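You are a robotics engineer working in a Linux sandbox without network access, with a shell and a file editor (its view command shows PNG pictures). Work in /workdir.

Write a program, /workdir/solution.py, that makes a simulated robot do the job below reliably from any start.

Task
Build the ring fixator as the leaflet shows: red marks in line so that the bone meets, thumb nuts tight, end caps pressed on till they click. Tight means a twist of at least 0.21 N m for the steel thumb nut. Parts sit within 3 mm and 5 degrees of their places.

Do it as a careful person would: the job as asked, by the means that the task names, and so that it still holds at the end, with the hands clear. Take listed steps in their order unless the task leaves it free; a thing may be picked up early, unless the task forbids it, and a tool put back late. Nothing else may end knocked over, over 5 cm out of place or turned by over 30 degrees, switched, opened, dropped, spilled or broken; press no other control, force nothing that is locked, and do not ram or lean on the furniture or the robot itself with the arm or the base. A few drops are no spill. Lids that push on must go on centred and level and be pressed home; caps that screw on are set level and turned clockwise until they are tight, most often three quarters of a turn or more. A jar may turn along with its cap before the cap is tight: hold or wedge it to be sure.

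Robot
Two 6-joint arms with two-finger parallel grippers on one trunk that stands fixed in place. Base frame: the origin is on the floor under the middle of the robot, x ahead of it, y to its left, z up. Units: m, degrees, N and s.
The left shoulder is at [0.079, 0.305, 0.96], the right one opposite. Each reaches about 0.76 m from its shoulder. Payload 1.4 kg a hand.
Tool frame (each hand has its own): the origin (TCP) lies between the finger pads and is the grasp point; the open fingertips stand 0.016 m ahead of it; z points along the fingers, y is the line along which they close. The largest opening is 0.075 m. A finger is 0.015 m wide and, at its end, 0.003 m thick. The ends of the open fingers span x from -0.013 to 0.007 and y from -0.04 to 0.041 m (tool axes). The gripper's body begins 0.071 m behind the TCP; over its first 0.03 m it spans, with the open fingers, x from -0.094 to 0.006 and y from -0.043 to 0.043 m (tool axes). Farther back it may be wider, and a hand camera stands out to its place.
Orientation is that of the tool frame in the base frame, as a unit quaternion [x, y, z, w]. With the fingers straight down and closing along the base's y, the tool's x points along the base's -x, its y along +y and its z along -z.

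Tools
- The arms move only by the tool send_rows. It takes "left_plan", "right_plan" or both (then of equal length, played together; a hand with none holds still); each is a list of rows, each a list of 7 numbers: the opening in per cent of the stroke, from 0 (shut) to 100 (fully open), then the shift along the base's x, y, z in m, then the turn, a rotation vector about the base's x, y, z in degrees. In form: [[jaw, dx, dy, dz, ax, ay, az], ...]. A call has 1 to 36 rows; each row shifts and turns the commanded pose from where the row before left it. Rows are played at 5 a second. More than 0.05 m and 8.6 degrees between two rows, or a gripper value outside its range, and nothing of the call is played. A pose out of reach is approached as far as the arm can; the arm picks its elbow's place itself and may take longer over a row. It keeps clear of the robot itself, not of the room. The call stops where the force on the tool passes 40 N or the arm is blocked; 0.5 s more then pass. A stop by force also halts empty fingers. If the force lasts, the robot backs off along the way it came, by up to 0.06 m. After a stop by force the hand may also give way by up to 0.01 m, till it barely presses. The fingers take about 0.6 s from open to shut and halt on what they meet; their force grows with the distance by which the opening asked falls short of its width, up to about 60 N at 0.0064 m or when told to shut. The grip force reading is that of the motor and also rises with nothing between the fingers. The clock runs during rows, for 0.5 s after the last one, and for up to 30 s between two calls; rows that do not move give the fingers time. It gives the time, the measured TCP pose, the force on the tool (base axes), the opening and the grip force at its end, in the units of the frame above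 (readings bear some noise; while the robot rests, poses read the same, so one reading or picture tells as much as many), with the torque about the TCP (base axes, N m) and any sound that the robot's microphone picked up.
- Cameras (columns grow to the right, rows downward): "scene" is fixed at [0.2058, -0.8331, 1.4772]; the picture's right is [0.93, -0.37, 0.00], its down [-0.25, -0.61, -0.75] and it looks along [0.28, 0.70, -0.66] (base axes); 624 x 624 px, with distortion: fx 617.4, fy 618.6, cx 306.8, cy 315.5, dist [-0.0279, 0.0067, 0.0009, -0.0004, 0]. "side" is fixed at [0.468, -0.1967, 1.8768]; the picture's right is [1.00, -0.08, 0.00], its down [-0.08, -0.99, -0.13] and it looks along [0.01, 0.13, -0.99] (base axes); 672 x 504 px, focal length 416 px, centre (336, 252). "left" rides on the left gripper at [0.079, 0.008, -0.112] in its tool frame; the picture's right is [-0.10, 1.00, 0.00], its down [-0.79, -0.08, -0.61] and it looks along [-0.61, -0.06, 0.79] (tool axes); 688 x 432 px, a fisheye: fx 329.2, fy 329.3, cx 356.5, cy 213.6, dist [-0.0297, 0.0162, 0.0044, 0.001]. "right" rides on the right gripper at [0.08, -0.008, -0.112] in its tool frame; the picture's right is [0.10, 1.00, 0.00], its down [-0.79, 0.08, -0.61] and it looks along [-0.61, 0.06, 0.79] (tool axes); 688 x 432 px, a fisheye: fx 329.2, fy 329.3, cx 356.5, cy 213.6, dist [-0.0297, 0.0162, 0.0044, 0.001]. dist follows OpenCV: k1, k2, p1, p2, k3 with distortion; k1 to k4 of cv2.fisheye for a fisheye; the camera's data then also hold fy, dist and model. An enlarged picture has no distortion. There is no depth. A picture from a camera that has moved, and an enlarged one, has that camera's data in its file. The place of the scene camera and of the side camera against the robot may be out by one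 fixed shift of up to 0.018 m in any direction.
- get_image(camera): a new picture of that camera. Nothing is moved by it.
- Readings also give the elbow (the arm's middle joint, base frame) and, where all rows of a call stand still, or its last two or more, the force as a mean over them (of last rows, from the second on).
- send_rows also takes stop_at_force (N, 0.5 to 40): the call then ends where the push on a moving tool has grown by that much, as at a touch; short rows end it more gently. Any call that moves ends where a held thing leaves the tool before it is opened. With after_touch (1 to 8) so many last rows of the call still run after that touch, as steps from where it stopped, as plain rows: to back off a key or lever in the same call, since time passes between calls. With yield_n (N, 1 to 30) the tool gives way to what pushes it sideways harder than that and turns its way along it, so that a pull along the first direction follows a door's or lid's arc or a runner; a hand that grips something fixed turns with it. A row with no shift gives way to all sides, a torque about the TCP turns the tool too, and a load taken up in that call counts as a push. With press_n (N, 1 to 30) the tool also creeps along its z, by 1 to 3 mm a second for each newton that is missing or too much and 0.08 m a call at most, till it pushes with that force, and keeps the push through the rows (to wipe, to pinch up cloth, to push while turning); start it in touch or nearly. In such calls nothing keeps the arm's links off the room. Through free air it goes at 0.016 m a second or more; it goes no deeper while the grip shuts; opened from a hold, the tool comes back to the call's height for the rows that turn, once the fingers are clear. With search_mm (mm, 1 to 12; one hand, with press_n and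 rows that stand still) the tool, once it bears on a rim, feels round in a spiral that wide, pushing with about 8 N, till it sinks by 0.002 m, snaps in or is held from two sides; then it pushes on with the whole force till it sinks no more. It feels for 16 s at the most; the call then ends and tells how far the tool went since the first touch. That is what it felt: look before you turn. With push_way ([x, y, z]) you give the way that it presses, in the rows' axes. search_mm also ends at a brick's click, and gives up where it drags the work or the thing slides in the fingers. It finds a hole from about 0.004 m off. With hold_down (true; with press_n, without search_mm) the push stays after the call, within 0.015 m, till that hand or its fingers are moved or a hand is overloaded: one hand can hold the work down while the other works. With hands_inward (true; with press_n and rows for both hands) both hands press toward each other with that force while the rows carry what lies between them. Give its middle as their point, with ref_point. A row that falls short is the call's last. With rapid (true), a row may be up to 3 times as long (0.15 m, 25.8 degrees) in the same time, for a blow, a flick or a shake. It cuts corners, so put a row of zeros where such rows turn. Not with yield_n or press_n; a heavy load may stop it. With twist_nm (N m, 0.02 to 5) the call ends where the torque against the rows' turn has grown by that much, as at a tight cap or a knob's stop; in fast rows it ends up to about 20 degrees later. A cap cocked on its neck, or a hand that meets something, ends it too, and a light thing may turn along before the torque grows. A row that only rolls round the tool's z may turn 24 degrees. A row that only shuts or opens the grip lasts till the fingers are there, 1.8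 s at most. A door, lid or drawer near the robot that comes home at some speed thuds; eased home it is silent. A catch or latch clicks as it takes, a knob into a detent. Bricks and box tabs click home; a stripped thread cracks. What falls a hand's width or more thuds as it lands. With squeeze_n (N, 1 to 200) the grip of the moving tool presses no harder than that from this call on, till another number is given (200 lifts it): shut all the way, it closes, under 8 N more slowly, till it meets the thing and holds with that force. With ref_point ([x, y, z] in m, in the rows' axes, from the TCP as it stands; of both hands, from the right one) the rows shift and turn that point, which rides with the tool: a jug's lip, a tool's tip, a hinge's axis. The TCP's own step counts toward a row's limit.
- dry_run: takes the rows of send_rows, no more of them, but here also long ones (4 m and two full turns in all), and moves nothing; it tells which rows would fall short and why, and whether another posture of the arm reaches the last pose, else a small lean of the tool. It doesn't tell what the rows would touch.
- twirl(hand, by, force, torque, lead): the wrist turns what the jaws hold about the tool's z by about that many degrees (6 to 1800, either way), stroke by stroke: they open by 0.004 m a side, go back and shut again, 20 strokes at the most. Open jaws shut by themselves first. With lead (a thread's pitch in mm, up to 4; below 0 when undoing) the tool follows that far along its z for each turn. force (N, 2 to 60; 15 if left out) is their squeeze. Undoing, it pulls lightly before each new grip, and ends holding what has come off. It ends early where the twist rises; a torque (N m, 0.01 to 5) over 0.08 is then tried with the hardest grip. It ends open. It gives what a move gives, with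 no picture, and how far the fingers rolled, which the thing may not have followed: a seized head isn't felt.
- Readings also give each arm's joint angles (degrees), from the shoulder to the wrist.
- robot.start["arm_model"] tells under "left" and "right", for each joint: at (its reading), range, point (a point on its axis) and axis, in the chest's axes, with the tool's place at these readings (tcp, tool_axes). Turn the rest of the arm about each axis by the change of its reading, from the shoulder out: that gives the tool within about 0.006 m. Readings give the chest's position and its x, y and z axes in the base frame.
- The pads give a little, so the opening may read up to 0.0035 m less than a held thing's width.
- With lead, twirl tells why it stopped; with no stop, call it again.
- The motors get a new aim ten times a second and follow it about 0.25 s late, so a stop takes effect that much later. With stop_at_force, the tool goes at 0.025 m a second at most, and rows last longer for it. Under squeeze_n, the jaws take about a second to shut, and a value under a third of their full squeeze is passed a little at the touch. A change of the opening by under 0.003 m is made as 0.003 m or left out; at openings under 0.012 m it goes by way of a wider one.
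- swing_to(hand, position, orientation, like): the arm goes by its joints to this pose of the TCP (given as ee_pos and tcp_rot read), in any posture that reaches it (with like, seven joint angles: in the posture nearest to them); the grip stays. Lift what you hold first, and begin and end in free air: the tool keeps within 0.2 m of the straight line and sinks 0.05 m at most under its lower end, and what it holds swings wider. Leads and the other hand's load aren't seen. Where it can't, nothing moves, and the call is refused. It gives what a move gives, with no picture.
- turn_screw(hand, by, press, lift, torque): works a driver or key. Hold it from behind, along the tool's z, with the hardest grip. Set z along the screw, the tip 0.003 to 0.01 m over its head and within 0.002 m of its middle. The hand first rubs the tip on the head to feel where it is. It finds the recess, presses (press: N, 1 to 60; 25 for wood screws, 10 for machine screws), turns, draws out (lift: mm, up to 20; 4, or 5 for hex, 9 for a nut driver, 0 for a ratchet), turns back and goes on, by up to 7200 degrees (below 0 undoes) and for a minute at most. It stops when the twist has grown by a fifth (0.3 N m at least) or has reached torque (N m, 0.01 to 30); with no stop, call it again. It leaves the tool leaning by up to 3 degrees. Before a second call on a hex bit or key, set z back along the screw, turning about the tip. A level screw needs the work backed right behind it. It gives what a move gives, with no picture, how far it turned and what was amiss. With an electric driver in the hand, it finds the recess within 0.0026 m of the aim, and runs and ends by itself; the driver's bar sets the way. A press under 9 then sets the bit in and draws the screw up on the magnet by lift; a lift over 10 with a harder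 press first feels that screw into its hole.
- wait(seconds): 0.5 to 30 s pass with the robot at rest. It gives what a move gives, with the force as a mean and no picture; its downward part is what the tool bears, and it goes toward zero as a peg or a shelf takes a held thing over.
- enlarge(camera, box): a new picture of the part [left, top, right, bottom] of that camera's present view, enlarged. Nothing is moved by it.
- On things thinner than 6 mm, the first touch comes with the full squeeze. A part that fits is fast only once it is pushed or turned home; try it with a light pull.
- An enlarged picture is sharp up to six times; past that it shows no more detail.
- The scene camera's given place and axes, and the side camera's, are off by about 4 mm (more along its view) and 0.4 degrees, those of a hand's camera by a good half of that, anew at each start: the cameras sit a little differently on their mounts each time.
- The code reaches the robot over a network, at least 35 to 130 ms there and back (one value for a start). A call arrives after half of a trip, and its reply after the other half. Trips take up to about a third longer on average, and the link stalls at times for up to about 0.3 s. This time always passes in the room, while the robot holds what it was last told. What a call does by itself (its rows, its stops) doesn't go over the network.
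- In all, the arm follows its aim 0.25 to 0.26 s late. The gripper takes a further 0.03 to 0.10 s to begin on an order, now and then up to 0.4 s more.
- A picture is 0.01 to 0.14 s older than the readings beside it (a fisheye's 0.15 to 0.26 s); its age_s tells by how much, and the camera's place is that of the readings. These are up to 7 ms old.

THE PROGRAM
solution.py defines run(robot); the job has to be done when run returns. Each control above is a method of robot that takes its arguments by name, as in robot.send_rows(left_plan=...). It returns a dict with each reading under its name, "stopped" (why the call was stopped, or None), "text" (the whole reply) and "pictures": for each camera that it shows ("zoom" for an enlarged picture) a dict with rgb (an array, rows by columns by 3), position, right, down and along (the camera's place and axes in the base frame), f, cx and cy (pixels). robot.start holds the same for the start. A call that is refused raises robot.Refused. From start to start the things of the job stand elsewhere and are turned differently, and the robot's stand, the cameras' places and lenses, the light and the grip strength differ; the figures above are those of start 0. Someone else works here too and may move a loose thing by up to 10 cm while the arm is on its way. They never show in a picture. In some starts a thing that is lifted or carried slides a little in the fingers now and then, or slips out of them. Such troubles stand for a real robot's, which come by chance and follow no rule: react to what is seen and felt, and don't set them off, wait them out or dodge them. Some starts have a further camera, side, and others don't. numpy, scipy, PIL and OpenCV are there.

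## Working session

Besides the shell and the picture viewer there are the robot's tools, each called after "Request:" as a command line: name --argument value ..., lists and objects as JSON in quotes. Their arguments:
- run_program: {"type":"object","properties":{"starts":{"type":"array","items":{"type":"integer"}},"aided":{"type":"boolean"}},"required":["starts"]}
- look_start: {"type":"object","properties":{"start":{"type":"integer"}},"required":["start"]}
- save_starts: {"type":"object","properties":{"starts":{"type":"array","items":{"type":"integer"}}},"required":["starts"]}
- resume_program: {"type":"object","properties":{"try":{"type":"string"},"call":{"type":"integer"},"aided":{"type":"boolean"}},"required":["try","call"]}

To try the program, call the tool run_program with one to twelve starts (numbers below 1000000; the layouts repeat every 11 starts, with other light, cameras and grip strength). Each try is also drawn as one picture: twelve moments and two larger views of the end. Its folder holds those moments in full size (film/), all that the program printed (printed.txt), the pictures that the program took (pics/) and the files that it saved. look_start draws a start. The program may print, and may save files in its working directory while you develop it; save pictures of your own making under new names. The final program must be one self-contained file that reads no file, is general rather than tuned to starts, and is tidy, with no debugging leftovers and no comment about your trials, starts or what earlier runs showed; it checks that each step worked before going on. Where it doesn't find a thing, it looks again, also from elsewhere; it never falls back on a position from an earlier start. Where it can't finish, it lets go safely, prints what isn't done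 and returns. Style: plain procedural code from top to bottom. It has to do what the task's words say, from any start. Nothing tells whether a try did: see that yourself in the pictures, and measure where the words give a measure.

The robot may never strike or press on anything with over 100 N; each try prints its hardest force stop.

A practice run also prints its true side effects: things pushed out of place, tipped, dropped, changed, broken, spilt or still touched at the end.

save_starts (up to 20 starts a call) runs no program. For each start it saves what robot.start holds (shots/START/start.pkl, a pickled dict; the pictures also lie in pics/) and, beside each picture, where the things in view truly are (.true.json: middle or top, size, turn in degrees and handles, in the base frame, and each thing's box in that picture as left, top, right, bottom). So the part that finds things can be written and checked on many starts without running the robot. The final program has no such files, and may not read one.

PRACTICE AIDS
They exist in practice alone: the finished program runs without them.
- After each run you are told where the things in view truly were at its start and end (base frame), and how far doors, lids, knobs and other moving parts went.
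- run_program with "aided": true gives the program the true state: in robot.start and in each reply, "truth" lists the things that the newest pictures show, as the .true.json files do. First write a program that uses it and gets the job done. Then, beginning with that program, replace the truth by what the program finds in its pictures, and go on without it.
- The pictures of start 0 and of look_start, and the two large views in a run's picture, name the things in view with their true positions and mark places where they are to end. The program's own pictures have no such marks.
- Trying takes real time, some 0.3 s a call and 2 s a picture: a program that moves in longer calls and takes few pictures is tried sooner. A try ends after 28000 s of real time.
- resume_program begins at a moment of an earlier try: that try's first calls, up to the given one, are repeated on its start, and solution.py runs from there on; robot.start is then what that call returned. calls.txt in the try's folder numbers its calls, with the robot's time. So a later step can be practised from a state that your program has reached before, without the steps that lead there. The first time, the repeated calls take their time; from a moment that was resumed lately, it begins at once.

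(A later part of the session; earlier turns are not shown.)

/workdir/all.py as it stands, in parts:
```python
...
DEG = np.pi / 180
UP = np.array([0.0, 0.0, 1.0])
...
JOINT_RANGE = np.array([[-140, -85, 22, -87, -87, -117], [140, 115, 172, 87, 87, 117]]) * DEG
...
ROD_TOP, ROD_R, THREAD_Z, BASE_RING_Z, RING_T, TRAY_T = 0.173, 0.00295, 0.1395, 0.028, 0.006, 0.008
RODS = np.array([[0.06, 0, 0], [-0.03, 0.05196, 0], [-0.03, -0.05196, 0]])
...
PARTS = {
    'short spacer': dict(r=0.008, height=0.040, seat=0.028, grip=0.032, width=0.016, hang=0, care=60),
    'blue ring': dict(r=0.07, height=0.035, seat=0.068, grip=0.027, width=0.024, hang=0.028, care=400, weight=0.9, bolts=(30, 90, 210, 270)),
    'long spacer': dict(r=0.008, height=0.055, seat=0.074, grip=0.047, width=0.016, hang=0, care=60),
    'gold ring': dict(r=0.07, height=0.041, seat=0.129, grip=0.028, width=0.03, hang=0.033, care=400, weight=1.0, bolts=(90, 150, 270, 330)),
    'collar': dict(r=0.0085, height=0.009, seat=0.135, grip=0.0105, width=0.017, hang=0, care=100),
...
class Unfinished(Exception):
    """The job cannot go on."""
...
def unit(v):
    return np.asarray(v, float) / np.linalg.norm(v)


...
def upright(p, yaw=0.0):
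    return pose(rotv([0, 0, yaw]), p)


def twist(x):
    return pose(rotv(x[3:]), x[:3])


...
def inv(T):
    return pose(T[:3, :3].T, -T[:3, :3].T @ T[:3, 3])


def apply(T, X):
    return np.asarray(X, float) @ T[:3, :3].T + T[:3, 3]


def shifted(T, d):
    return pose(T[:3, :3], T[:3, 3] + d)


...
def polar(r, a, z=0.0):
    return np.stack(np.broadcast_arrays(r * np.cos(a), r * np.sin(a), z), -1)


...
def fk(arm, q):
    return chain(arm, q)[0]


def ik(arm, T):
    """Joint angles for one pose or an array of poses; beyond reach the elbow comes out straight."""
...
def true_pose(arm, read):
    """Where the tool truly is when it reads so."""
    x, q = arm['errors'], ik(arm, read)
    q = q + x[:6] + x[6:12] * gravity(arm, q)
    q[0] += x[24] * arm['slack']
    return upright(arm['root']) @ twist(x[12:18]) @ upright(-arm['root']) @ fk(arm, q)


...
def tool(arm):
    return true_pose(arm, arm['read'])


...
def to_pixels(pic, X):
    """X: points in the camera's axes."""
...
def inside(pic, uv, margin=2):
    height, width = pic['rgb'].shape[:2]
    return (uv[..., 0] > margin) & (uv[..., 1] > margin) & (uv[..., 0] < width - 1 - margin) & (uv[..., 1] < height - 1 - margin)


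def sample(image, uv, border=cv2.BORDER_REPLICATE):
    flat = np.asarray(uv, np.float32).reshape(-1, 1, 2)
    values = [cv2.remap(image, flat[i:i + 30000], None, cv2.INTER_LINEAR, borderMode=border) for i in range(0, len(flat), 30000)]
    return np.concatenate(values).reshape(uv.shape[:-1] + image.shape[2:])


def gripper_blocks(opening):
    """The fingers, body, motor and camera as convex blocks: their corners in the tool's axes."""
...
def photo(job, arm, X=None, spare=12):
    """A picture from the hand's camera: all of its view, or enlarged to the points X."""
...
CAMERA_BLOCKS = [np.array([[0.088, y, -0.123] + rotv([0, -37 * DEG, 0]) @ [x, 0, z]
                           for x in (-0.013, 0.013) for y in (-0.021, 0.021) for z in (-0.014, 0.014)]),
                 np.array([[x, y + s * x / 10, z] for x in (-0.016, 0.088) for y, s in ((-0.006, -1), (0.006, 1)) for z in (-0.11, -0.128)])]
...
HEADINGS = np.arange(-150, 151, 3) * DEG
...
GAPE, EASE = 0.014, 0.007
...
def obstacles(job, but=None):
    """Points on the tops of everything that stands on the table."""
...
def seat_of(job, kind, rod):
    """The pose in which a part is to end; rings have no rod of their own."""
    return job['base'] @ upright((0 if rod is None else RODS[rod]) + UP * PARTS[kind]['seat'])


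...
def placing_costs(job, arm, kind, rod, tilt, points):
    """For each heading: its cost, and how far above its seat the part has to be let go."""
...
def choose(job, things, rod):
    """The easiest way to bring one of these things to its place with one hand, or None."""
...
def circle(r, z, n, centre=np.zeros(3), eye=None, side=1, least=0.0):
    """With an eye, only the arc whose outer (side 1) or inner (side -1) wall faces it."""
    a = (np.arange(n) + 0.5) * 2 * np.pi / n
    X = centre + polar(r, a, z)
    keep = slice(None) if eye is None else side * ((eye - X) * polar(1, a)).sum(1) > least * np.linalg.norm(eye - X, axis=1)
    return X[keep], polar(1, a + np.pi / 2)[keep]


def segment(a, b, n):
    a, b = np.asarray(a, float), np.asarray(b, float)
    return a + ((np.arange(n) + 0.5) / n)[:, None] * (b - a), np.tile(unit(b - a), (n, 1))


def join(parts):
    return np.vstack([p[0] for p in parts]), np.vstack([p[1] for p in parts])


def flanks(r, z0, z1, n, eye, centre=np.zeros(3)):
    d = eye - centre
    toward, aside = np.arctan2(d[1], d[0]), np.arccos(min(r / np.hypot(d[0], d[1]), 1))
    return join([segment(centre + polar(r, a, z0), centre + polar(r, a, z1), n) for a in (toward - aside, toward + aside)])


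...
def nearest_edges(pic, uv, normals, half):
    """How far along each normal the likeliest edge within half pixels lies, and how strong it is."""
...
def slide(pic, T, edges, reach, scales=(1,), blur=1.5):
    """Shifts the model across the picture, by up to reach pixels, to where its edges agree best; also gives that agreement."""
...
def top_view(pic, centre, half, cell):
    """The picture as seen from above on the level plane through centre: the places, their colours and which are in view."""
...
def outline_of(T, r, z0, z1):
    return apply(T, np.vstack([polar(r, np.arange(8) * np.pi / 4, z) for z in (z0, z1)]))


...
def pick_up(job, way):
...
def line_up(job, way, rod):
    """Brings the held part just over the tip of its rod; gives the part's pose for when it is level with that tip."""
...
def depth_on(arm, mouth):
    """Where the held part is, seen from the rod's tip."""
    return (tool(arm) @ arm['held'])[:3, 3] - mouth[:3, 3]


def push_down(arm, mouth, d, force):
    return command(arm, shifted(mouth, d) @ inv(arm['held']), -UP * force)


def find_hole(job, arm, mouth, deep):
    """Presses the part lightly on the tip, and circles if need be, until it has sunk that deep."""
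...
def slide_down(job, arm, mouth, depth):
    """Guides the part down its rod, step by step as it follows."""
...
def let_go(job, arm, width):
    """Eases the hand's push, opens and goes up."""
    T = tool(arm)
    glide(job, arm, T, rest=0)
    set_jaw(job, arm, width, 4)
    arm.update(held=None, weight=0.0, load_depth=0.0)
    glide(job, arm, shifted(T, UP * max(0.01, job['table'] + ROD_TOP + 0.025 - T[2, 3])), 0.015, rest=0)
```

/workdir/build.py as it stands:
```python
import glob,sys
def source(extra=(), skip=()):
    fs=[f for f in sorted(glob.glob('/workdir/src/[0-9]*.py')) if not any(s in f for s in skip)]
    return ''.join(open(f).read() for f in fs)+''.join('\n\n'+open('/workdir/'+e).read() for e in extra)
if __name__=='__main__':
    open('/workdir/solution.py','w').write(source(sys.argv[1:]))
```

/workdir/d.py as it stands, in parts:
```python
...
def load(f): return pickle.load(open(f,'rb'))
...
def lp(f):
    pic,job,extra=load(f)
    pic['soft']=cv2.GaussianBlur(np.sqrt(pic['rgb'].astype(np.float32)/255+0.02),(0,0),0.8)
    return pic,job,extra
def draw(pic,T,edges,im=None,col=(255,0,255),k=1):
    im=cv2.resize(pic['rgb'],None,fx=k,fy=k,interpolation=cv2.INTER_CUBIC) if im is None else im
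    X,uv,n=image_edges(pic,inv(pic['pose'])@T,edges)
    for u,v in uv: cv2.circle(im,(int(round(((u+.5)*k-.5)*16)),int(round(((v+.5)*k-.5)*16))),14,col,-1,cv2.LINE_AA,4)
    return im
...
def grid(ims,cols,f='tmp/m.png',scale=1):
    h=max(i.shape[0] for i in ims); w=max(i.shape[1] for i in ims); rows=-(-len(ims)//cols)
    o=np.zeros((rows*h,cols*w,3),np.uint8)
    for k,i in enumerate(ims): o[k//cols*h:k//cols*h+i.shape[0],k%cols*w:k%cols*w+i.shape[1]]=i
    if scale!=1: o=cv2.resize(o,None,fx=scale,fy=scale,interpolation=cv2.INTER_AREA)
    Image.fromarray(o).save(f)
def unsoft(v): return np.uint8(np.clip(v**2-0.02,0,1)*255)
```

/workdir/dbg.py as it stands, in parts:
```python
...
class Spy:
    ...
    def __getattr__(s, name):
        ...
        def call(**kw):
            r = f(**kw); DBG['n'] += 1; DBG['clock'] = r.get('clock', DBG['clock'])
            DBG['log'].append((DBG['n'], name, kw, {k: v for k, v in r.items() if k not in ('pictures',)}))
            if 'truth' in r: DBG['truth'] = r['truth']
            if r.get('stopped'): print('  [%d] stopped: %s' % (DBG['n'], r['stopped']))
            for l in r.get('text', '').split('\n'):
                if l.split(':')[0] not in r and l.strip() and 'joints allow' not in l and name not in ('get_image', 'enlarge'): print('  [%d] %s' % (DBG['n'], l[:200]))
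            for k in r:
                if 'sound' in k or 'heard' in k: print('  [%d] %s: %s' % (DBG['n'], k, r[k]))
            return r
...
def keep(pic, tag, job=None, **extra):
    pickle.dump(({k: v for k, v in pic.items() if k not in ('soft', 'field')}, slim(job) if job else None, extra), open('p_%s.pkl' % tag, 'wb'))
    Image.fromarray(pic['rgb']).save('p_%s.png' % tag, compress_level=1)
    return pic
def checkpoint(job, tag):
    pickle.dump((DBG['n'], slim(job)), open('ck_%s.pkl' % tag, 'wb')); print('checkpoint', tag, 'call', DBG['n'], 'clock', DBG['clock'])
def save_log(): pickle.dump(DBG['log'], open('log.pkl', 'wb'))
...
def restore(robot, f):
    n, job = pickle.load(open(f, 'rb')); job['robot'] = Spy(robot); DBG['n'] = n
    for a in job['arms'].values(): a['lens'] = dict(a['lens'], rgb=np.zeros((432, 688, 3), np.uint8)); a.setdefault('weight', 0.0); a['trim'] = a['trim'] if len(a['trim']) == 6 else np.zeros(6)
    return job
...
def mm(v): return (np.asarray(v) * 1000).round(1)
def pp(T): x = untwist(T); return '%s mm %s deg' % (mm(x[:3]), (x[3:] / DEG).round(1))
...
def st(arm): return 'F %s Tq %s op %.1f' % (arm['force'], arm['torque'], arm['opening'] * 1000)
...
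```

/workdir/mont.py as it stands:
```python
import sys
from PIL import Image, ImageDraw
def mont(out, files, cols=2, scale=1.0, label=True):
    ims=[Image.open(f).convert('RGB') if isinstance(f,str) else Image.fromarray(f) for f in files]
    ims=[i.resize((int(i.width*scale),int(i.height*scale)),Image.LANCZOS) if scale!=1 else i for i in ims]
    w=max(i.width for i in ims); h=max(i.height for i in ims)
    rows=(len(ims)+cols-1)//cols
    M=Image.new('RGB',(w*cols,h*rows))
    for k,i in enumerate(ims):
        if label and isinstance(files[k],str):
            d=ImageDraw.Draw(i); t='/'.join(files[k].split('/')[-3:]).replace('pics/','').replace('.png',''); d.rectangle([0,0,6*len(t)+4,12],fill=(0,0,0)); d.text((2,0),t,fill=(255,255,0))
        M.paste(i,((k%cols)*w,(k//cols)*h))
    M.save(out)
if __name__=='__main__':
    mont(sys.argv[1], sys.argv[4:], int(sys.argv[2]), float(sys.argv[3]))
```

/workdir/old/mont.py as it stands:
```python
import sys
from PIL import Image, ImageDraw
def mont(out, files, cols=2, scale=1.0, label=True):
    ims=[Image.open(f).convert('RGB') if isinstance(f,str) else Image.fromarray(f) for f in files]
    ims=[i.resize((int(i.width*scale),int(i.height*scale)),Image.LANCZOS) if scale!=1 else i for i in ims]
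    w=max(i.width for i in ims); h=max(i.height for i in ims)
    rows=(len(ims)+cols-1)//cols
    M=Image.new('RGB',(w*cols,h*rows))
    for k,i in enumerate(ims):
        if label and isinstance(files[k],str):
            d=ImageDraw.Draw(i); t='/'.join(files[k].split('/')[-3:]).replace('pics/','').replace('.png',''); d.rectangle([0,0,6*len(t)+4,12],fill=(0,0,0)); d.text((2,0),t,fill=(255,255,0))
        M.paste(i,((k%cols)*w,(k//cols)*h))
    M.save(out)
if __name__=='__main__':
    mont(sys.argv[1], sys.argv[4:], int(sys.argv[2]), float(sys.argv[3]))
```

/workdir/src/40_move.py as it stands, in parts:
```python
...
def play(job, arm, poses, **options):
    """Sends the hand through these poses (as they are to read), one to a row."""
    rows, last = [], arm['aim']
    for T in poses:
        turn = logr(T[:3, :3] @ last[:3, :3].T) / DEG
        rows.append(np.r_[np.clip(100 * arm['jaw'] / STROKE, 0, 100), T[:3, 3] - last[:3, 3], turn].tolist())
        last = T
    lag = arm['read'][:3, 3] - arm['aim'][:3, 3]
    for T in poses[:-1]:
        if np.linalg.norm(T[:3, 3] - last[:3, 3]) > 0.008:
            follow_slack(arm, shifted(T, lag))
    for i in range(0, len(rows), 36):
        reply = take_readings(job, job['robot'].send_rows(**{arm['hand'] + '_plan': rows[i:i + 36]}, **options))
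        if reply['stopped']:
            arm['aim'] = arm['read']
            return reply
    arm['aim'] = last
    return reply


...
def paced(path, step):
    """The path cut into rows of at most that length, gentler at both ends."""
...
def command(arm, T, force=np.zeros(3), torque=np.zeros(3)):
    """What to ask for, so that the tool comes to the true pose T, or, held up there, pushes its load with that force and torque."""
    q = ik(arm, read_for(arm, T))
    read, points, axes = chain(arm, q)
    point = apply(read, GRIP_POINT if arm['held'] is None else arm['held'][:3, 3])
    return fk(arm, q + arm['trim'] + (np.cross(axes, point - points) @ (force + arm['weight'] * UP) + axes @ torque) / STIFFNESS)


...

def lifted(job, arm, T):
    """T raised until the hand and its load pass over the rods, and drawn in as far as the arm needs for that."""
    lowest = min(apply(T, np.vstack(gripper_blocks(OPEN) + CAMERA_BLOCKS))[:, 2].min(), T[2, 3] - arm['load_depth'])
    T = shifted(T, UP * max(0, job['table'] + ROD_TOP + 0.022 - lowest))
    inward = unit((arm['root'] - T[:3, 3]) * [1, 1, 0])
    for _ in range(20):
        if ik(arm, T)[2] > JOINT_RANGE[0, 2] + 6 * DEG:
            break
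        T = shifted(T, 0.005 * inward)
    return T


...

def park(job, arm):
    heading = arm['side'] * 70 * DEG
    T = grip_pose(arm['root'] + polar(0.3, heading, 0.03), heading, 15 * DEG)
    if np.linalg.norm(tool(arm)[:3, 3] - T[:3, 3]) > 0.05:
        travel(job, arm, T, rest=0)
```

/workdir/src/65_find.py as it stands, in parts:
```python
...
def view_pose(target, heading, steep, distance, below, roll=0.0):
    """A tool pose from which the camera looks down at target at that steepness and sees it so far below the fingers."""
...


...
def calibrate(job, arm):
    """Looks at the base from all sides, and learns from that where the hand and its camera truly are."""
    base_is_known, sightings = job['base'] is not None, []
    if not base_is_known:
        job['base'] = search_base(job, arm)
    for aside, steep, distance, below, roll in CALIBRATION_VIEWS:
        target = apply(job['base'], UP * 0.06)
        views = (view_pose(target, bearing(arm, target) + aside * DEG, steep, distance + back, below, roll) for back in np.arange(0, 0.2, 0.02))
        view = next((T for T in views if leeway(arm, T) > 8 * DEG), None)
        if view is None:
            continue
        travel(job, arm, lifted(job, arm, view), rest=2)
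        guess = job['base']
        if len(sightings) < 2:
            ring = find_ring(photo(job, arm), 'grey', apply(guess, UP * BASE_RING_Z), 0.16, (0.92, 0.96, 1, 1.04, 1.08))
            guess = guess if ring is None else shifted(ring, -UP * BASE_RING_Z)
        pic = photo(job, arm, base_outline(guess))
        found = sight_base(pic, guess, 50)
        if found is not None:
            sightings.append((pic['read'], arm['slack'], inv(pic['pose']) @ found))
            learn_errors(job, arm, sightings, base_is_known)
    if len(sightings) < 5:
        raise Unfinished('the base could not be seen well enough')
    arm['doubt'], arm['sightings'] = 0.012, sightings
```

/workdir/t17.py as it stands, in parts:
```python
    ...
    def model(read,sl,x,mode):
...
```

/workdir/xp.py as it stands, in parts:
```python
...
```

```bash
cd /workdir && cat > t25.py <<'EOF'
from d import *
log=load('runs/016_start7/log.pkl')
for n,name,kw,rep in log:
    if n==344: print(np.array(kw['right_plan']).round(3)[:,1:]); print(rep['text'][:1500]); print(rep.keys())
print(set(l[:90] for n,name,kw,rep in log if name=='send_rows' for l in rep['text'].split('\n') if l.split(':')[0] not in rep))
print([(n,[l for l in rep['text'].split('\n') if 'allow' in l]) for r in ('011','015','016') for n,name,kw,rep in load('runs/%s_start7/log.pkl'%r) if name=='send_rows' and 'allow' in rep['text']][:12])
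EOF
python3 t25.py
```

```text
[[ 0.004 -0.002  0.014  0.06   0.482 -0.88 ]
 [ 0.026 -0.023  0.002 -0.174  0.282 -6.408]
 [ 0.023 -0.025  0.001 -0.164  0.217 -6.331]
 [ 0.021 -0.027  0.001 -0.164  0.153 -6.258]
 [ 0.019 -0.029  0.    -0.171  0.094 -6.187]
 [ 0.016 -0.03   0.    -0.187  0.037 -6.118]
 [ 0.014 -0.032 -0.    -0.209 -0.014 -6.053]
 [ 0.011 -0.033 -0.001 -0.238 -0.061 -5.99 ]
 [ 0.008 -0.033 -0.001 -0.272 -0.103 -5.93 ]
 [ 0.005 -0.034 -0.001 -0.312 -0.14  -5.871]
 [ 0.002 -0.034 -0.002 -0.357 -0.172 -5.815]
 [-0.002 -0.034 -0.003 -0.426  0.268 -5.716]
 [-0.013 -0.032 -0.001 -0.43   3.616 -5.366]
 [-0.    -0.009 -0.025 -0.161  0.199 -1.483]
 [ 0.006 -0.    -0.034 -0.086 -1.302 -0.   ]
 [ 0.006 -0.    -0.034 -0.086 -1.302 -0.   ]
 [ 0.006 -0.    -0.034 -0.086 -1.302 -0.   ]
 [ 0.003 -0.    -0.017 -0.043 -0.651 -0.   ]
 [ 0.     0.     0.    -0.    -0.    -0.   ]
 [ 0.     0.     0.     0.     0.     0.   ]]
clock: 537.1
left_ee_pos: [0.1645, 0.587, 0.9962]
left_tcp_rot: [-0.56, 0.817, 0.096, 0.102]
left_force: [0.5, 0.6, -0.6]
left_torque: [0.03, 0.03, 0.01]
left_opening: 0.0227
left_grip_force: 0.1
left_joint angles: [-68.7, 2.1, 0.0, 98.1, 63.8, 92.4, -0.1]
left_elbow: [0.071, 0.328, 1.2242]
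right_ee_pos: [0.593, -0.3537, 0.936]
right_tcp_rot: [0.448, 0.852, -0.143, 0.229]
right_force: [-1.7, -0.5, -0.5]
right_torque: [0.01, -0.02, 0.02]
right_opening: 0.0368
right_grip_force: 0.1
right_joint angles: [-1.1, 61.2, 0.0, 22.9, 78.3, 116.3, 50.2]
right_elbow: [0.3111, -0.3051, 1.087]
right hand out of reach, approached as far as the arm can: row 13 (row 13: the arm can't take that pose from this posture; short by 0.019 m and 4.0 degrees)
right joints allow a turn about the tool's z of: [60.0, 0.0]
chest position: [-0.0001, 0.0, 0.96]
chest axes: [[1.0, 0.0, 0.0], [0.0, 1.0, 0.0], [0.0, 0.0, 1.0]]
dict_keys(['stopped', 'text', 'clock', 'left_ee_pos', 'left_tcp_rot', 'left_force', 'left_torque', 'left_opening', 'left_grip_force', 'left_joint angles', 'left_elbow', 'right_ee_pos', 'right_tcp_rot', 'right_force', 'right_torque', 'right_opening', 'right_grip_force', 'right_joint angles', 'right_elbow', 'right hand out of reach, approached as far as the arm can', "right joints allow a turn about the tool's z of", 'chest position', 'chest axes', 'truth'])
set()
[(1, ["right joints allow a turn about the tool's z of: [120.0, -120.0]"]), (2, ["left joints allow a turn about the tool's z of: [140.0, -100.0]"]), (4, ["left joints allow a turn about the tool's z of: [120.0, -120.0]"]), (7, ["left joints allow a turn about the tool's z of: [140.0, -100.0]"]), (10, ["left joints allow a turn about the tool's z of: [30.0, -40.0]"]), (12, ["left joints allow a turn about the tool's z of: [150.0, -90.0]"]), (14, ["left joints allow a turn about the tool's z of: [120.0, -120.0]"]), (16, ["left joints allow a turn about the tool's z of: [80.0, -150.0]"]), (18, ["left joints allow a turn about the tool's z of: [40.0, -30.0]"]), (20, ["left joints allow a turn about the tool's z of: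 [100.0, -140.0]"]), (22, ["left joints allow a turn about the tool's z of: [120.0, -120.0]"]), (24, ["left joints allow a turn about the tool's z of: [120.0, -120.0]"])]
```

```bash
cd /workdir && r=runs/016_start7; python3 mont.py tmp/m.png 3 0.75 $r/p_297_locate.png $r/p_311_hold.png $r/p_314_hold.png $r/p_270_locate.png $r/p_286_rods.png $r/p_333_rods.png
```

```text
(no output)
```

View /workdir/tmp/m.png

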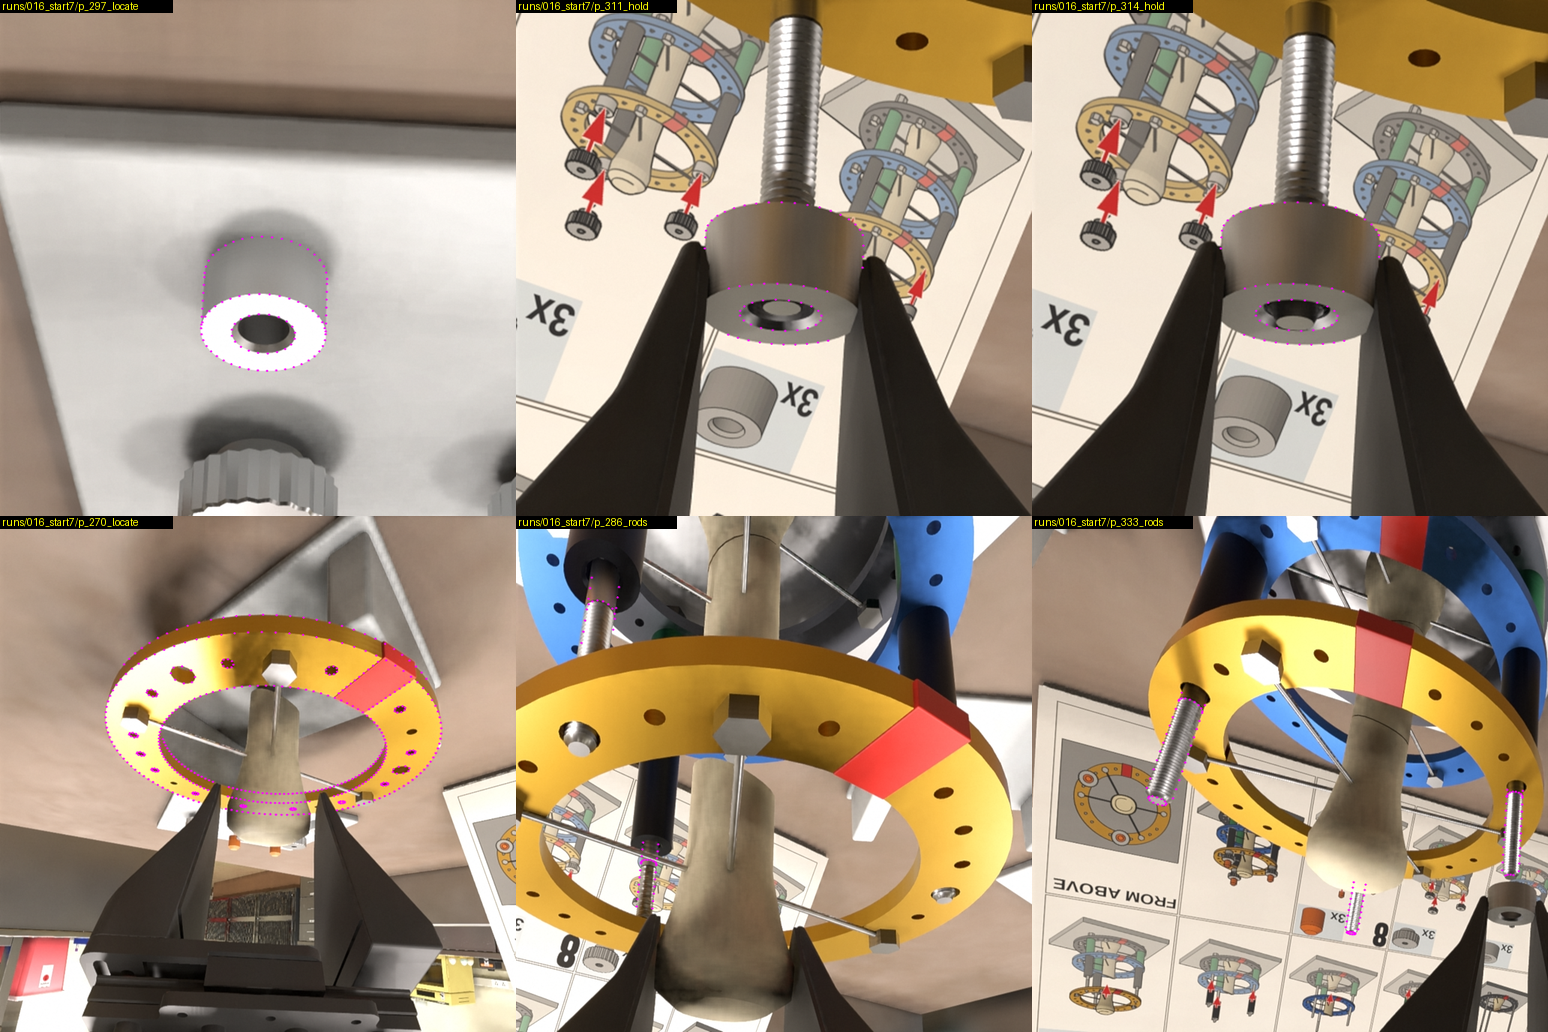

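```bash
cd /workdir && python3 - <<'EOF'
s=open('src/40_move.py').read()
s=s.replace('''        if reply['stopped']:
            arm['aim'] = arm['read']
            return reply
''','''        if reply['stopped'] or any('out of reach' in key for key in reply):
            arm['aim'] = arm['read']
            return dict(reply, stopped=reply['stopped'] or 'out of reach')
''')
a=s.index('def lifted('); b=s.index('def park(')
s=s[:a]+'''def reachable(arm, T):
    """The commanded pose T, drawn in as far as the arm needs."""
    inward = unit((arm['root'] - T[:3, 3]) * [1, 1, 0])
    for _ in range(80):
        q = ik(arm, T)
        if q[2] > JOINT_RANGE[0, 2] + 3 * DEG and q[3] < JOINT_RANGE[1, 3]:
            break
        T = shifted(T, 0.002 * inward)
    return fk(arm, np.clip(q, *JOINT_RANGE))


def headroom(job, arm, T):
    """How far the tool has to rise from T for the hand and its load to pass over the rods."""
    lowest = min(apply(T, np.vstack(gripper_blocks(OPEN) + CAMERA_BLOCKS))[:, 2].min(), T[2, 3] - arm['load_depth'])
    return max(0, job['table'] + ROD_TOP + 0.022 - lowest)


def travel(job, arm, T, rest=1):
    """Takes the tool up, across and down to the true pose T."""
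    goal = reachable(arm, command(arm, T))
    up, down = ([reachable(arm, shifted(P, UP * z)) for z in np.linspace(0, headroom(job, arm, true_pose(arm, P)), 7)]
                for P in (arm['aim'], goal))
    qa, qb = ik(arm, up[-1]), ik(arm, down[-1])
    across = []
    for k in np.linspace(0, 1, 25):
        P = fk(arm, qa + k * (qb - qa))
        across.append(reachable(arm, shifted(P, UP * max(0, (1 - k) * up[-1][2, 3] + k * down[-1][2, 3] - P[2, 3]))))
    reply = play(job, arm, paced([arm['aim']] + up[1:] + across + down[::-1], 0.035) + [goal] * rest)
    if reply['stopped']:
        raise Unfinished('the %s arm was stopped on its way (%s)' % (arm['hand'], reply['stopped']))


'''+s[b:]
open('src/40_move.py','w').write(s)
s=open('src/65_find.py').read()
s=s.replace("travel(job, arm, lifted(job, arm, view), rest=2)","travel(job, arm, shifted(view, UP * headroom(job, arm, view)), rest=2)")
open('src/65_find.py','w').write(s)
s=open('dbg.py').read()
s=s.replace("                if 'sound' in k or 'heard' in k:","                if 'sound' in k or 'heard' in k or 'reach' in k:")
open('dbg.py','w').write(s)
EOF
sed -i "/print('   settle'/d" src/40_move.py
cat > e11.py <<'EOF'
def run(robot):
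    job = restore(robot, '/workdir/runs/016_start7/ck_gold_ring.pkl'); L, R = job['arms']['left'], job['arms']['right']
    try:
        for kind in ('collar',):
            part = PARTS[kind]
            for rod in range(3):
                way = choose(job, [t for t in job['things'] if t['kind'] == kind and not t['placed']], rod); arm = way['arm']
                assert pick_up(job, way)
                mouth = line_up(job, way, rod)
                assert find_hole(job, arm, mouth, 0.004)
                slide_down(job, arm, mouth, ROD_TOP - part['seat'] - way['drop'])
                let_go(job, arm, part['width'] + EASE)
                way['thing'].update(placed=True, rod=rod, pose=seat_of(job, kind, rod))
            checkpoint(job, kind.replace(' ', '_'))
        kind = 'thumb nut'; part = PARTS[kind]; rod = 2
        way = choose(job, [t for t in job['things'] if t['kind'] == kind and not t['placed']], rod); arm = way['arm']
        way['place'] = 40 * DEG
        print(kind, rod, arm['hand'], np.round([way['tilt'] / DEG, way['pick'] / DEG, way['place'] / DEG, way['drop'] * 1000]))
        pts = obstacles(job, way['thing']); c, dr = placing_costs(job, arm, kind, rod, way['tilt'], pts); print('range', HEADINGS[c < 20] / DEG)
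        assert pick_up(job, way)
        t = apply(job['base'], RODS[rod] + UP * 0.165)
        travel(job, L, view_pose(t, -75 * DEG, 20, 0.33, 20))
        mouth = line_up(job, way, rod)
        job['mouth'] = mouth; checkpoint(job, 'nut')
        watch = lambda tag: keep(photo(job, L, outline_of(upright(t), 0.02, -0.03, 0.03)), tag)
        watch('w0')
        play(job, arm, [push_down(arm, mouth, UP * z, f) for z, f in ((0.002, 0), (0, 0), (-0.001, 0.6), (-0.001, 1.2), (-0.001, 1.8), (-0.001, 1.8))])
        print('pressed', mm(depth_on(arm, mouth)), st(arm)); watch('w1')
        for f in (3, 5):
            play(job, arm, [push_down(arm, mouth, UP * depth_on(arm, mouth)[2], f)] * 3); print('pressed', f, mm(depth_on(arm, mouth)), st(arm))
        watch('w2')
        for i in range(3):
            z = depth_on(arm, mouth)[2]
            play(job, arm, [push_down(arm, mouth @ upright([0, 0, 0], -a * DEG), UP * z, 3) for a in 24 * i + np.array([6, 12, 18, 24])])
            print('turned', pp(inv(mouth) @ tool(arm) @ arm['held']), st(arm))
        watch('w3')
        z = depth_on(arm, mouth)[2]
        play(job, arm, [push_down(arm, mouth @ upright([0, 0, 0], -72 * DEG), UP * z, f) for f in (1, -1, -2, -2)]); print('pulled', mm(depth_on(arm, mouth)), st(arm))
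        watch('w4')
    except Exception: traceback.print_exc()
    save_log()
EOF
python3 build.py dbg.py xp.py e11.py
```

```text
(no output)
```

Request:
resume_program --try "runs/016_start7" --call 295 --aided true

```text
start 7: the program ran to its end; ended at 598 s after 80 calls; force stops 0; side effects: none; picture: runs/017_start7/film.png
truly, at the start (base frame, m): fixator base middle [0.483, -0.05, 0.826], turned -90.0 degrees; blue fixator ring middle [0.531, 0.146, 0.788], turned -6.0 degrees; gold fixator ring middle [0.464, -0.254, 0.786], turned -178.0 degrees; long spacer middle [0.471, 0.331, 0.775], turned -98.0 degrees; short spacer middle [0.478, 0.386, 0.768], turned -98.0 degrees; steel collar middle [0.501, -0.403, 0.752], turned -81.0 degrees; long spacer middle [0.525, 0.324, 0.775], turned -98.0 degrees; short spacer middle [0.533, 0.378, 0.768], turned -98.0 degrees; steel collar middle [0.555, -0.394, 0.752], turned -81.0 degrees; long spacer middle [0.58, 0.316, 0.775], turned -98.0 degrees; short spacer middle [0.587, 0.371, 0.768], turned -98.0 degrees; steel collar middle [0.61, -0.386, 0.752], turned -81.0 degrees; steel thumb nut middle [0.509, -0.452, 0.755], turned -81.0 degrees; end cap middle [0.517, -0.502, 0.756], turned -81.0 degrees; steel thumb nut middle [0.563, -0.444, 0.755], turned -81.0 degrees; end cap middle [0.571, -0.493, 0.756], turned -81.0 degrees
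truly, at the end (base frame, m): fixator base middle [0.483, -0.05, 0.826], turned -90.0 degrees; blue fixator ring middle [0.483, -0.05, 0.816], turned -89.0 degrees; gold fixator ring middle [0.483, -0.05, 0.875], turned -90.0 degrees; long spacer middle [0.543, -0.05, 0.841], turned -70.0 degrees; short spacer middle [0.543, -0.051, 0.788], turned -82.0 degrees; steel collar middle [0.542, -0.05, 0.879], turned 36.0 degrees; long spacer middle [0.453, 0.001, 0.841], turned -89.0 degrees; short spacer middle [0.452, 0.002, 0.788], turned -72.0 degrees; steel collar middle [0.453, 0.002, 0.879], turned 12.0 degrees; long spacer middle [0.453, -0.103, 0.841], turned -87.0 degrees; short spacer middle [0.453, -0.102, 0.788], turned -94.0 degrees; steel collar middle [0.453, -0.102, 0.879], turned -39.0 degrees; steel thumb nut middle [0.509, -0.452, 0.755], turned -81.0 degrees; end cap middle [0.517, -0.502, 0.756], turned -81.0 degrees; steel thumb nut middle [0.563, -0.444, 0.755], turned -81.0 degrees; end cap middle [0.571, -0.493, 0.756], turned -81.0 degrees
  297_locate share 0.93 d [-0.5 -3.5  1.6] 
  302_locate share 1.00 d [ 0.6  2.4 -0.2] 
  opening 0.0158 grip point [0.2 0.  9. ]
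  308_hold share 0.95 d [-0.1  0.7 -0.5] [-0.6  0.3 -0. ]
  312_rods share 0.87 d [ 0.3 -0.4 -0.2] 
  off [0.6 0.8 1. ] mm [ 0.3 -0.1  0. ] deg
  314_rods share 0.88 d [ 0.1 -0.3  0.1] 
  off [-0.1 -0.3  4.8] mm [0. 0. 0.] deg
  pressed [-1.4 -0.9 -6.9]
  slid [ -1.2  -1.4 -35.4] of 36.7 F [ 0.6 -0.8  0.6] Tq [-0.03  0.01 -0.03] op 15.8
  324_locate share 0.94 d [-0.3 -3.4  1.3] 
  328_locate share 1.00 d [ 0.2  1.3 -0.5] 
  opening 0.0158 grip point [ 0.1 -0.   9.1]
  333_hold share 0.94 d [-0.2  1.2  0. ] [-0.8 -0.1 -0. ]
  337_rods share 0.73 d [ 0.6 -1.1 -0.1] 
  off [1.4 1.7 2.3] mm [ 0.5  0.  -0.2] deg
  340_rods share 0.80 d [-0.  -0.2  0.2] 
  off [-1.7 -0.7  4.7] mm [-0.1 -0.1 -0.2] deg
  344_rods share 0.76 d [-0.1 -0.3 -0.5] 
  off [ 0.2 -0.7  4.9] mm [-0.2 -0.1  0.2] deg
  pressed [-1.5 -0.8 -8.5]
  slid [ -1.8  -0.1 -37. ] of 36.7 F [ 1.2 -0.6  0.5] Tq [-0.01  0.03  0.  ] op 15.8
  352_locate share 0.96 d [-0.7 -1.6  1.1] 
  356_locate share 0.96 d [0.2 0.  0.1] 
  opening 0.0147 grip point [-0.   0.   9.3]
  360_hold share 0.95 d [-0.7  1.3  0.1] [-0.4  0.2  0. ]
  363_rods share 0.78 d [ 0.5 -0.5 -0.2] 
  off [0.  0.9 2.4] mm [0.3 0.2 0.1] deg
  366_rods share 0.82 d [-0.6 -0.4 -1.3] 
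  off [ 0.2 -0.4  3.9] mm [0.  0.1 0.2] deg
  pressed [-1.2  0.2 -4.1]
  slid [ -0.5   0.2 -37.1] of 37.2 F [-2.5 -0.6 -0.6] Tq [-0.05  0.03 -0.01] op 14.7
checkpoint collar call 373 clock 593.2
thumb nut 2 right [ 35. -90.  40.   0.]
range [-54. -51. -48. -45. -42. -39. -36. -33. -30. -27. -24. -21. -18. -15. -12.  -9.  -6.  -3.   0.   3.   6.   9.  12.  15.  18.  21.  24.  27.  30.  33.  36.  39.  42.  45.  48.  51.  54.  57.  60.
  63.  66.  69.  72.  75.  78.  81.  84.  87.  90.  93.  96.  99. 102. 105. 108.]
  375_locate share 0.52 d [  0.4 -10.9  -4.2] 
Traceback (most recent call last):
  File "solution.py", line 1121, in run
    assert pick_up(job, way)
           ~~~~~~~^^^^^^^^^^
AssertionError
```

```bash
cd /workdir && r=runs/017_start7; python3 - <<'EOF'
from d import *
pic,job,e=lp('runs/017_start7/p_375_locate.pkl')
grid([pic['rgb'],np.array(Image.open('runs/017_start7/p_375_locate.png'))],2)
EOF
```

```text
(no output)
```

View /workdir/tmp/m.png

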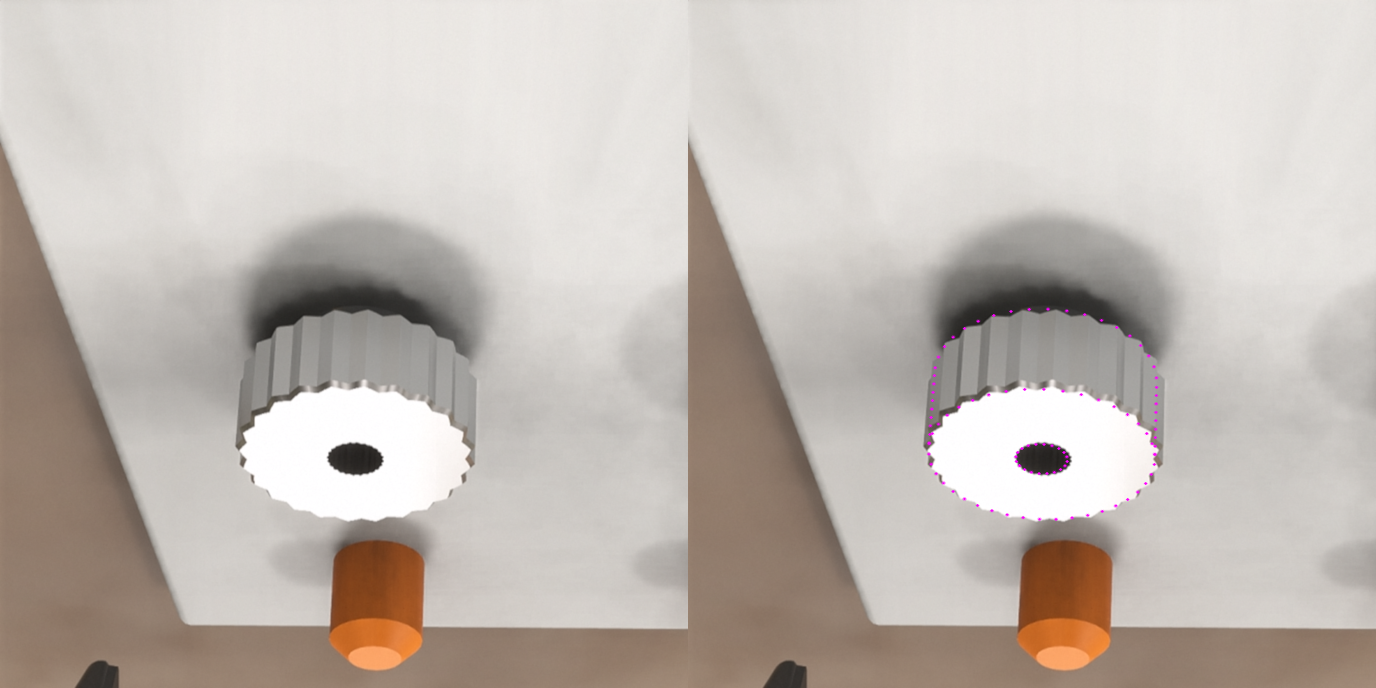

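```bash
cd /workdir && cat > t26.py <<'EOF'
from d import *
pic,job,e=lp('runs/017_start7/p_375_locate.pkl')
print(e['T'][:3,3], [ (t['kind'],t['pose'][:3,3]) for t in job['things'] if t['kind'] in('thumb nut','end cap')])
p2,j2,e2=lp('runs/017_start7/p_297_locate.pkl'); print(e2['T'][:3,3]); p2,j2,e2=lp('runs/017_start7/p_302_locate.pkl'); print(e2['T'][:3,3])
def ray(pic,u,v,z):
    d=pic['pose'][:3,:3]@[(u-pic['cx'])/pic['f'],(v-pic['cy'])/pic['f'],1]; o=pic['pose'][:3,3]; return o+d*(z-o[2])/d[2]
z0=0.7514
c=ray(pic,355.5,458.5,z0+0.015); print(c)
X,v,s=top_view(pic,c,0.017,0.00005)
im=unsoft(v)
g=v.mean(2); n=g.shape[0]//2
a=np.arange(720)*np.pi/360; rr=np.arange(200,330,0.5)
P=sample(g,np.stack([n+np.outer(np.cos(a),rr),n+np.outer(np.sin(a),rr)],-1))
edge=rr[np.argmin(np.diff(P,axis=1),1)]*0.05
F=np.abs(np.fft.rfft(edge-np.median(edge))); print(np.argsort(-F)[:5],np.percentile(edge,[5,25,50,75,95]))
grid([im,cv2.resize(pic['rgb'][290:680,200:520],None,fx=1.75,fy=1.75,interpolation=cv2.INTER_CUBIC)],2)
EOF
python3 t26.py; sed -n 1,60p dev.py | grep -n "def calib" 
```

```text
[ 0.5007 -0.4701  0.7461] [('thumb nut', array([ 0.5002, -0.4592,  0.7503])), ('end cap', array([ 0.5079, -0.5093,  0.7503])), ('thumb nut', array([ 0.5543, -0.4516,  0.7503])), ('end cap', array([ 0.562 , -0.5006,  0.7503])), ('thumb nut', array([ 0.6094, -0.444 ,  0.7503])), ('end cap', array([ 0.617 , -0.493 ,  0.7503]))]
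[ 0.4921 -0.4137  0.7519]
[ 0.4926 -0.4113  0.7517]
[ 0.5005 -0.462   0.7664]
[24  2  1 26 23] [12.9   13.125 13.35  13.525 13.775]
18:def calib(views, G, names, halves=(10,8,6,5,4,3,3,2,2,2), sig=None):
```

View /workdir/tmp/m.png

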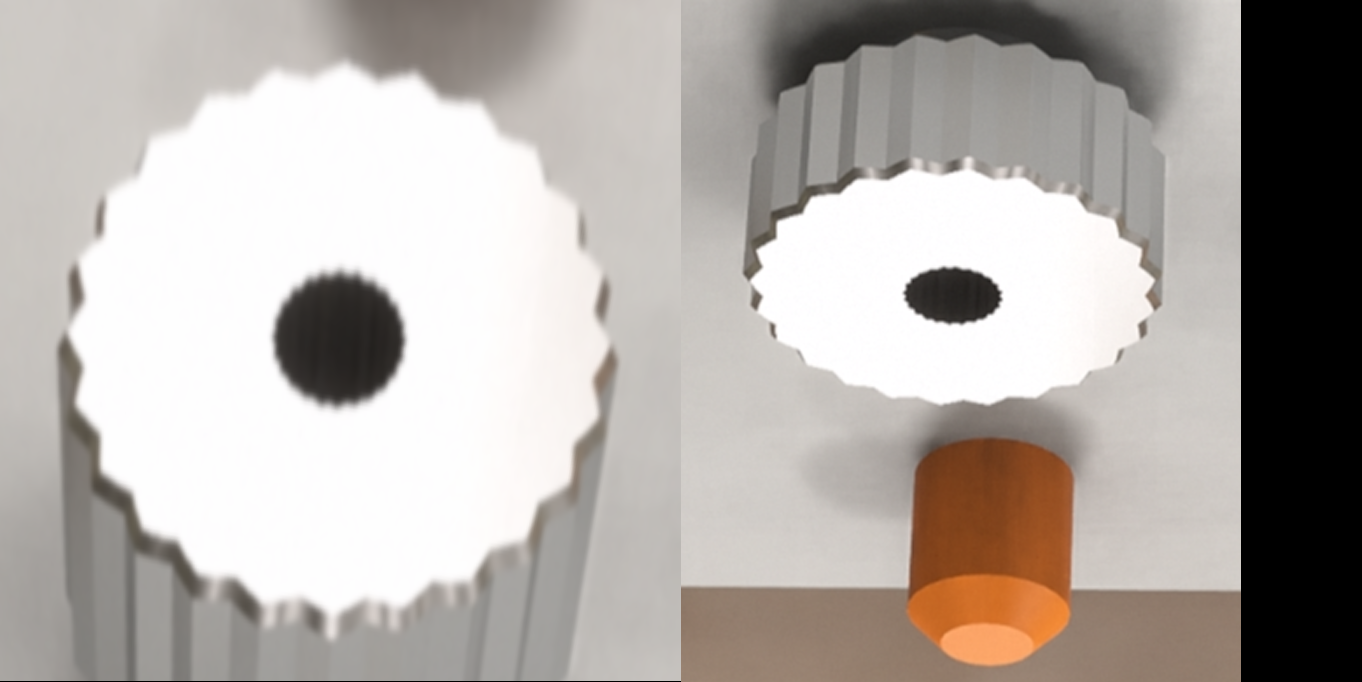

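```bash
cd /workdir && cat > dims.py <<'EOF'
from d import *
def dimfit(views, model, p, free, spread, halves=(10,8,5,3,3,2,2)):
    """views: list of [pic,T]; model(eye,p)"""
    p=dict(p)
    for half in halves:
        data=[]
        for pic,T in views:
            C=inv(pic['pose'])@T; eye=inv(C)[:3,3]; X,al=model(eye,p)
            uv=to_pixels(pic,apply(C,X)); d=to_pixels(pic,apply(C,X+1e-4*al))-uv; d/=np.linalg.norm(d,axis=1)[:,None]+1e-12; n=np.c_[-d[:,1],d[:,0]]
            ok=inside(pic,uv)&(sample(pic['covered'],uv)==0)
            off,s=nearest_edges(pic,uv,n,half); data.append((C,eye,uv+off[:,None]*n,n,np.sqrt(np.minimum(s/0.015,1))*ok))
        def res(x):
            q=dict(p); out=[]
            for i,k in enumerate(free): q[k]=p[k]+x[i]
            for j,((pic,T),(C,eye,tg,n,w)) in enumerate(zip(views,data)):
                t=x[len(free)+6*j:][:6]; X,_=model(eye,q)
                if len(X)!=len(tg): X,_=model(eye,p)
                out+= [((to_pixels(pic,apply(C@twist(t),X))-tg)*n).sum(1)*w, t/np.array(spread)*0.3]
            return np.concatenate(out)
        r=least_squares(res,np.zeros(len(free)+6*len(views)),x_scale=1e-4,loss='cauchy',f_scale=max(0.4,half*0.25),max_nfev=10,diff_step=None)
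        for i,k in enumerate(free): p[k]+=r.x[i]
        for j,v in enumerate(views): v[1]=v[1]@twist(r.x[len(free)+6*j:][:6])
    print({k:round(v*1000,2) for k,v in p.items()},'median res',np.median(np.abs(r.fun[r.fun!=0])).round(2))
    return p
EOF
cat > t26.py <<'EOF'
from dims import *
pic,job,e=lp('runs/017_start7/p_375_locate.pkl')
def star(r,rv,z,eye=None,least=0.0):
    a=np.arange(49)*np.pi/24; P=polar(np.where(np.arange(49)%2,rv,r),a,z); X=(P[1:]+P[:-1])/2; al=P[1:]-P[:-1]; al/=np.linalg.norm(al,axis=1)[:,None]
    k=slice(None) if eye is None else (polar(1,(a[1:]+a[:-1])/2)@unit(eye*[1,1,0])>least)
    return X[k],al[k]
def nut(eye,p):
    t=np.arctan2(eye[1],eye[0]); A=[np.round((t+s*np.arccos(0.014/np.hypot(*eye[:2])))/(np.pi/12))*np.pi/12 for s in (-1,1)]
    return join([star(p['rt'],p['rtv'],0.015),star(p['r'],p['rv'],p['z0'],eye,0.3),star(p['r'],p['rv'],p['z1'],eye,0.3),circle(p['hole'],0.015,24)]+[segment(polar(p['r'],a,p['z0']),polar(p['r'],a,p['z1']),10) for a in A])
p=dict(r=0.014,rv=0.0131,rt=0.0136,rtv=0.0128,z0=0.004,z1=0.0142,hole=0.0032)
best=max((slide(pic,upright([0.5005,-0.462,0.7514],y*DEG),lambda eye:nut(eye,p),10,(0.98,0.99,1,1.01,1.02),0.7)[::-1] for y in np.arange(0,15,1.5)),key=lambda x:x[0]); print(best[0],best[1][:3,3])
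v=[[pic,best[1]]]; p=dimfit(v,nut,p,['rv','rt','rtv','z0','z1','hole'],[0.003]*3+[0.003,0.003,0.05],(4,3,3,2,2)); print(v[0][1][:3,3])
im=draw(pic,v[0][1],lambda eye:nut(eye,p),k=2)
def cap(eye,p): return join([flanks(p['r'],0,p['z1'],14,eye),circle(p['r'],0,40,eye=eye,least=0.1),circle(p['r'],p['z1'],40,eye=eye,least=0.1),circle(p['rt'],p['h'],24)])
q=dict(r=0.007,z1=0.013,rt=0.004,h=0.016)
T,sc=slide(pic,upright([0.508,-0.512,0.7514]),lambda eye:cap(eye,q),30,(0.98,1,1.02)); v=[[pic,T]]
q=dimfit(v,cap,q,['z1','rt','h'],[0.003]*3+[0.003,0.003,1e-4]); print(v[0][1][:3,3])
im=draw(pic,v[0][1],lambda eye:cap(eye,q),im,k=2)
grid([im[560:1376,400:1040]],1)
EOF
python3 t26.py
```

```text
0.75172526 [ 0.5003 -0.4606  0.7523]
{'r': 14.0, 'rv': np.float64(13.36), 'rt': np.float64(8.11), 'rtv': np.float64(81.76), 'z0': np.float64(3.93), 'z1': np.float64(14.44), 'hole': np.float64(3.17)} median res 0.07
[ 0.5003 -0.4612  0.752 ]
{'r': 7.0, 'z1': np.float64(13.01), 'rt': np.float64(4.04), 'h': np.float64(16.09)} median res 0.05
[ 0.508  -0.5117  0.752 ]
```

View /workdir/tmp/m.png

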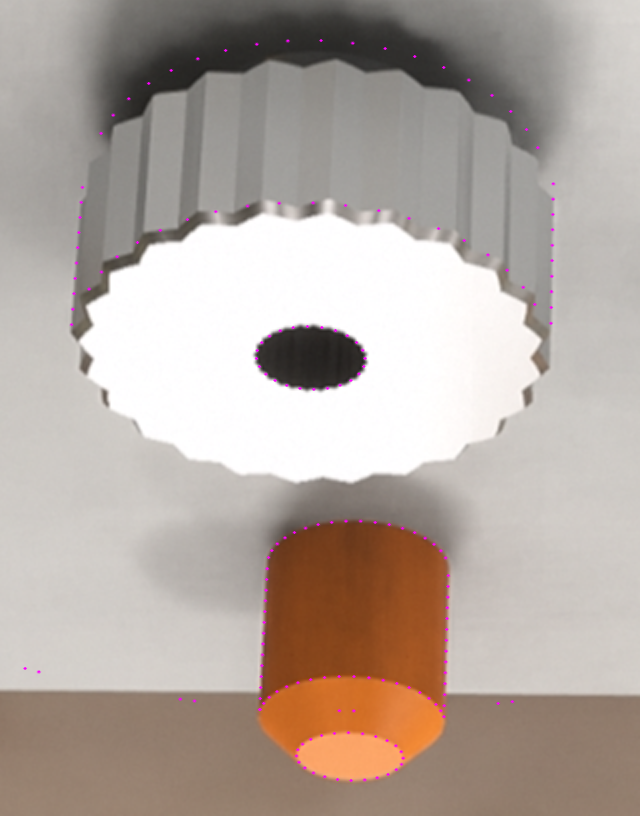

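```bash
cd /workdir && sed -i 's/            return np.concatenate(out)/            return np.concatenate(out+[x[:len(free)]*300])/' dims.py && python3 - <<'EOF'
s=open('t26.py').read()
s=s.replace("X=(P[1:]+P[:-1])/2; al=P[1:]-P[:-1]; al/=np.linalg.norm(al,axis=1)[:,None]","X=np.vstack([P[1:]*w+P[:-1]*(1-w) for w in (0.3,0.7)]); al=np.vstack([P[1:]-P[:-1]]*2); al/=np.linalg.norm(al,axis=1)[:,None]")
s=s.replace("(polar(1,(a[1:]+a[:-1])/2)@unit(eye*[1,1,0])>least)","np.tile(polar(1,(a[1:]+a[:-1])/2)@unit(eye*[1,1,0])>least,2)").replace("z0=0.004,","z0=0.0053,").replace("z1=0.0142","z1=0.0144")
open('t26.py','w').write(s)
EOF
python3 t26.py
```

```text
0.8008217 [ 0.5003 -0.4606  0.7523]
{'r': 14.0, 'rv': np.float64(13.27), 'rt': np.float64(13.54), 'rtv': np.float64(12.77), 'z0': np.float64(5.41), 'z1': np.float64(14.51), 'hole': np.float64(3.16)} median res 0.07
[ 0.5003 -0.4611  0.7521]
{'r': 7.0, 'z1': np.float64(13.01), 'rt': np.float64(4.04), 'h': np.float64(16.1)} median res 0.04
[ 0.508  -0.5117  0.752 ]
```

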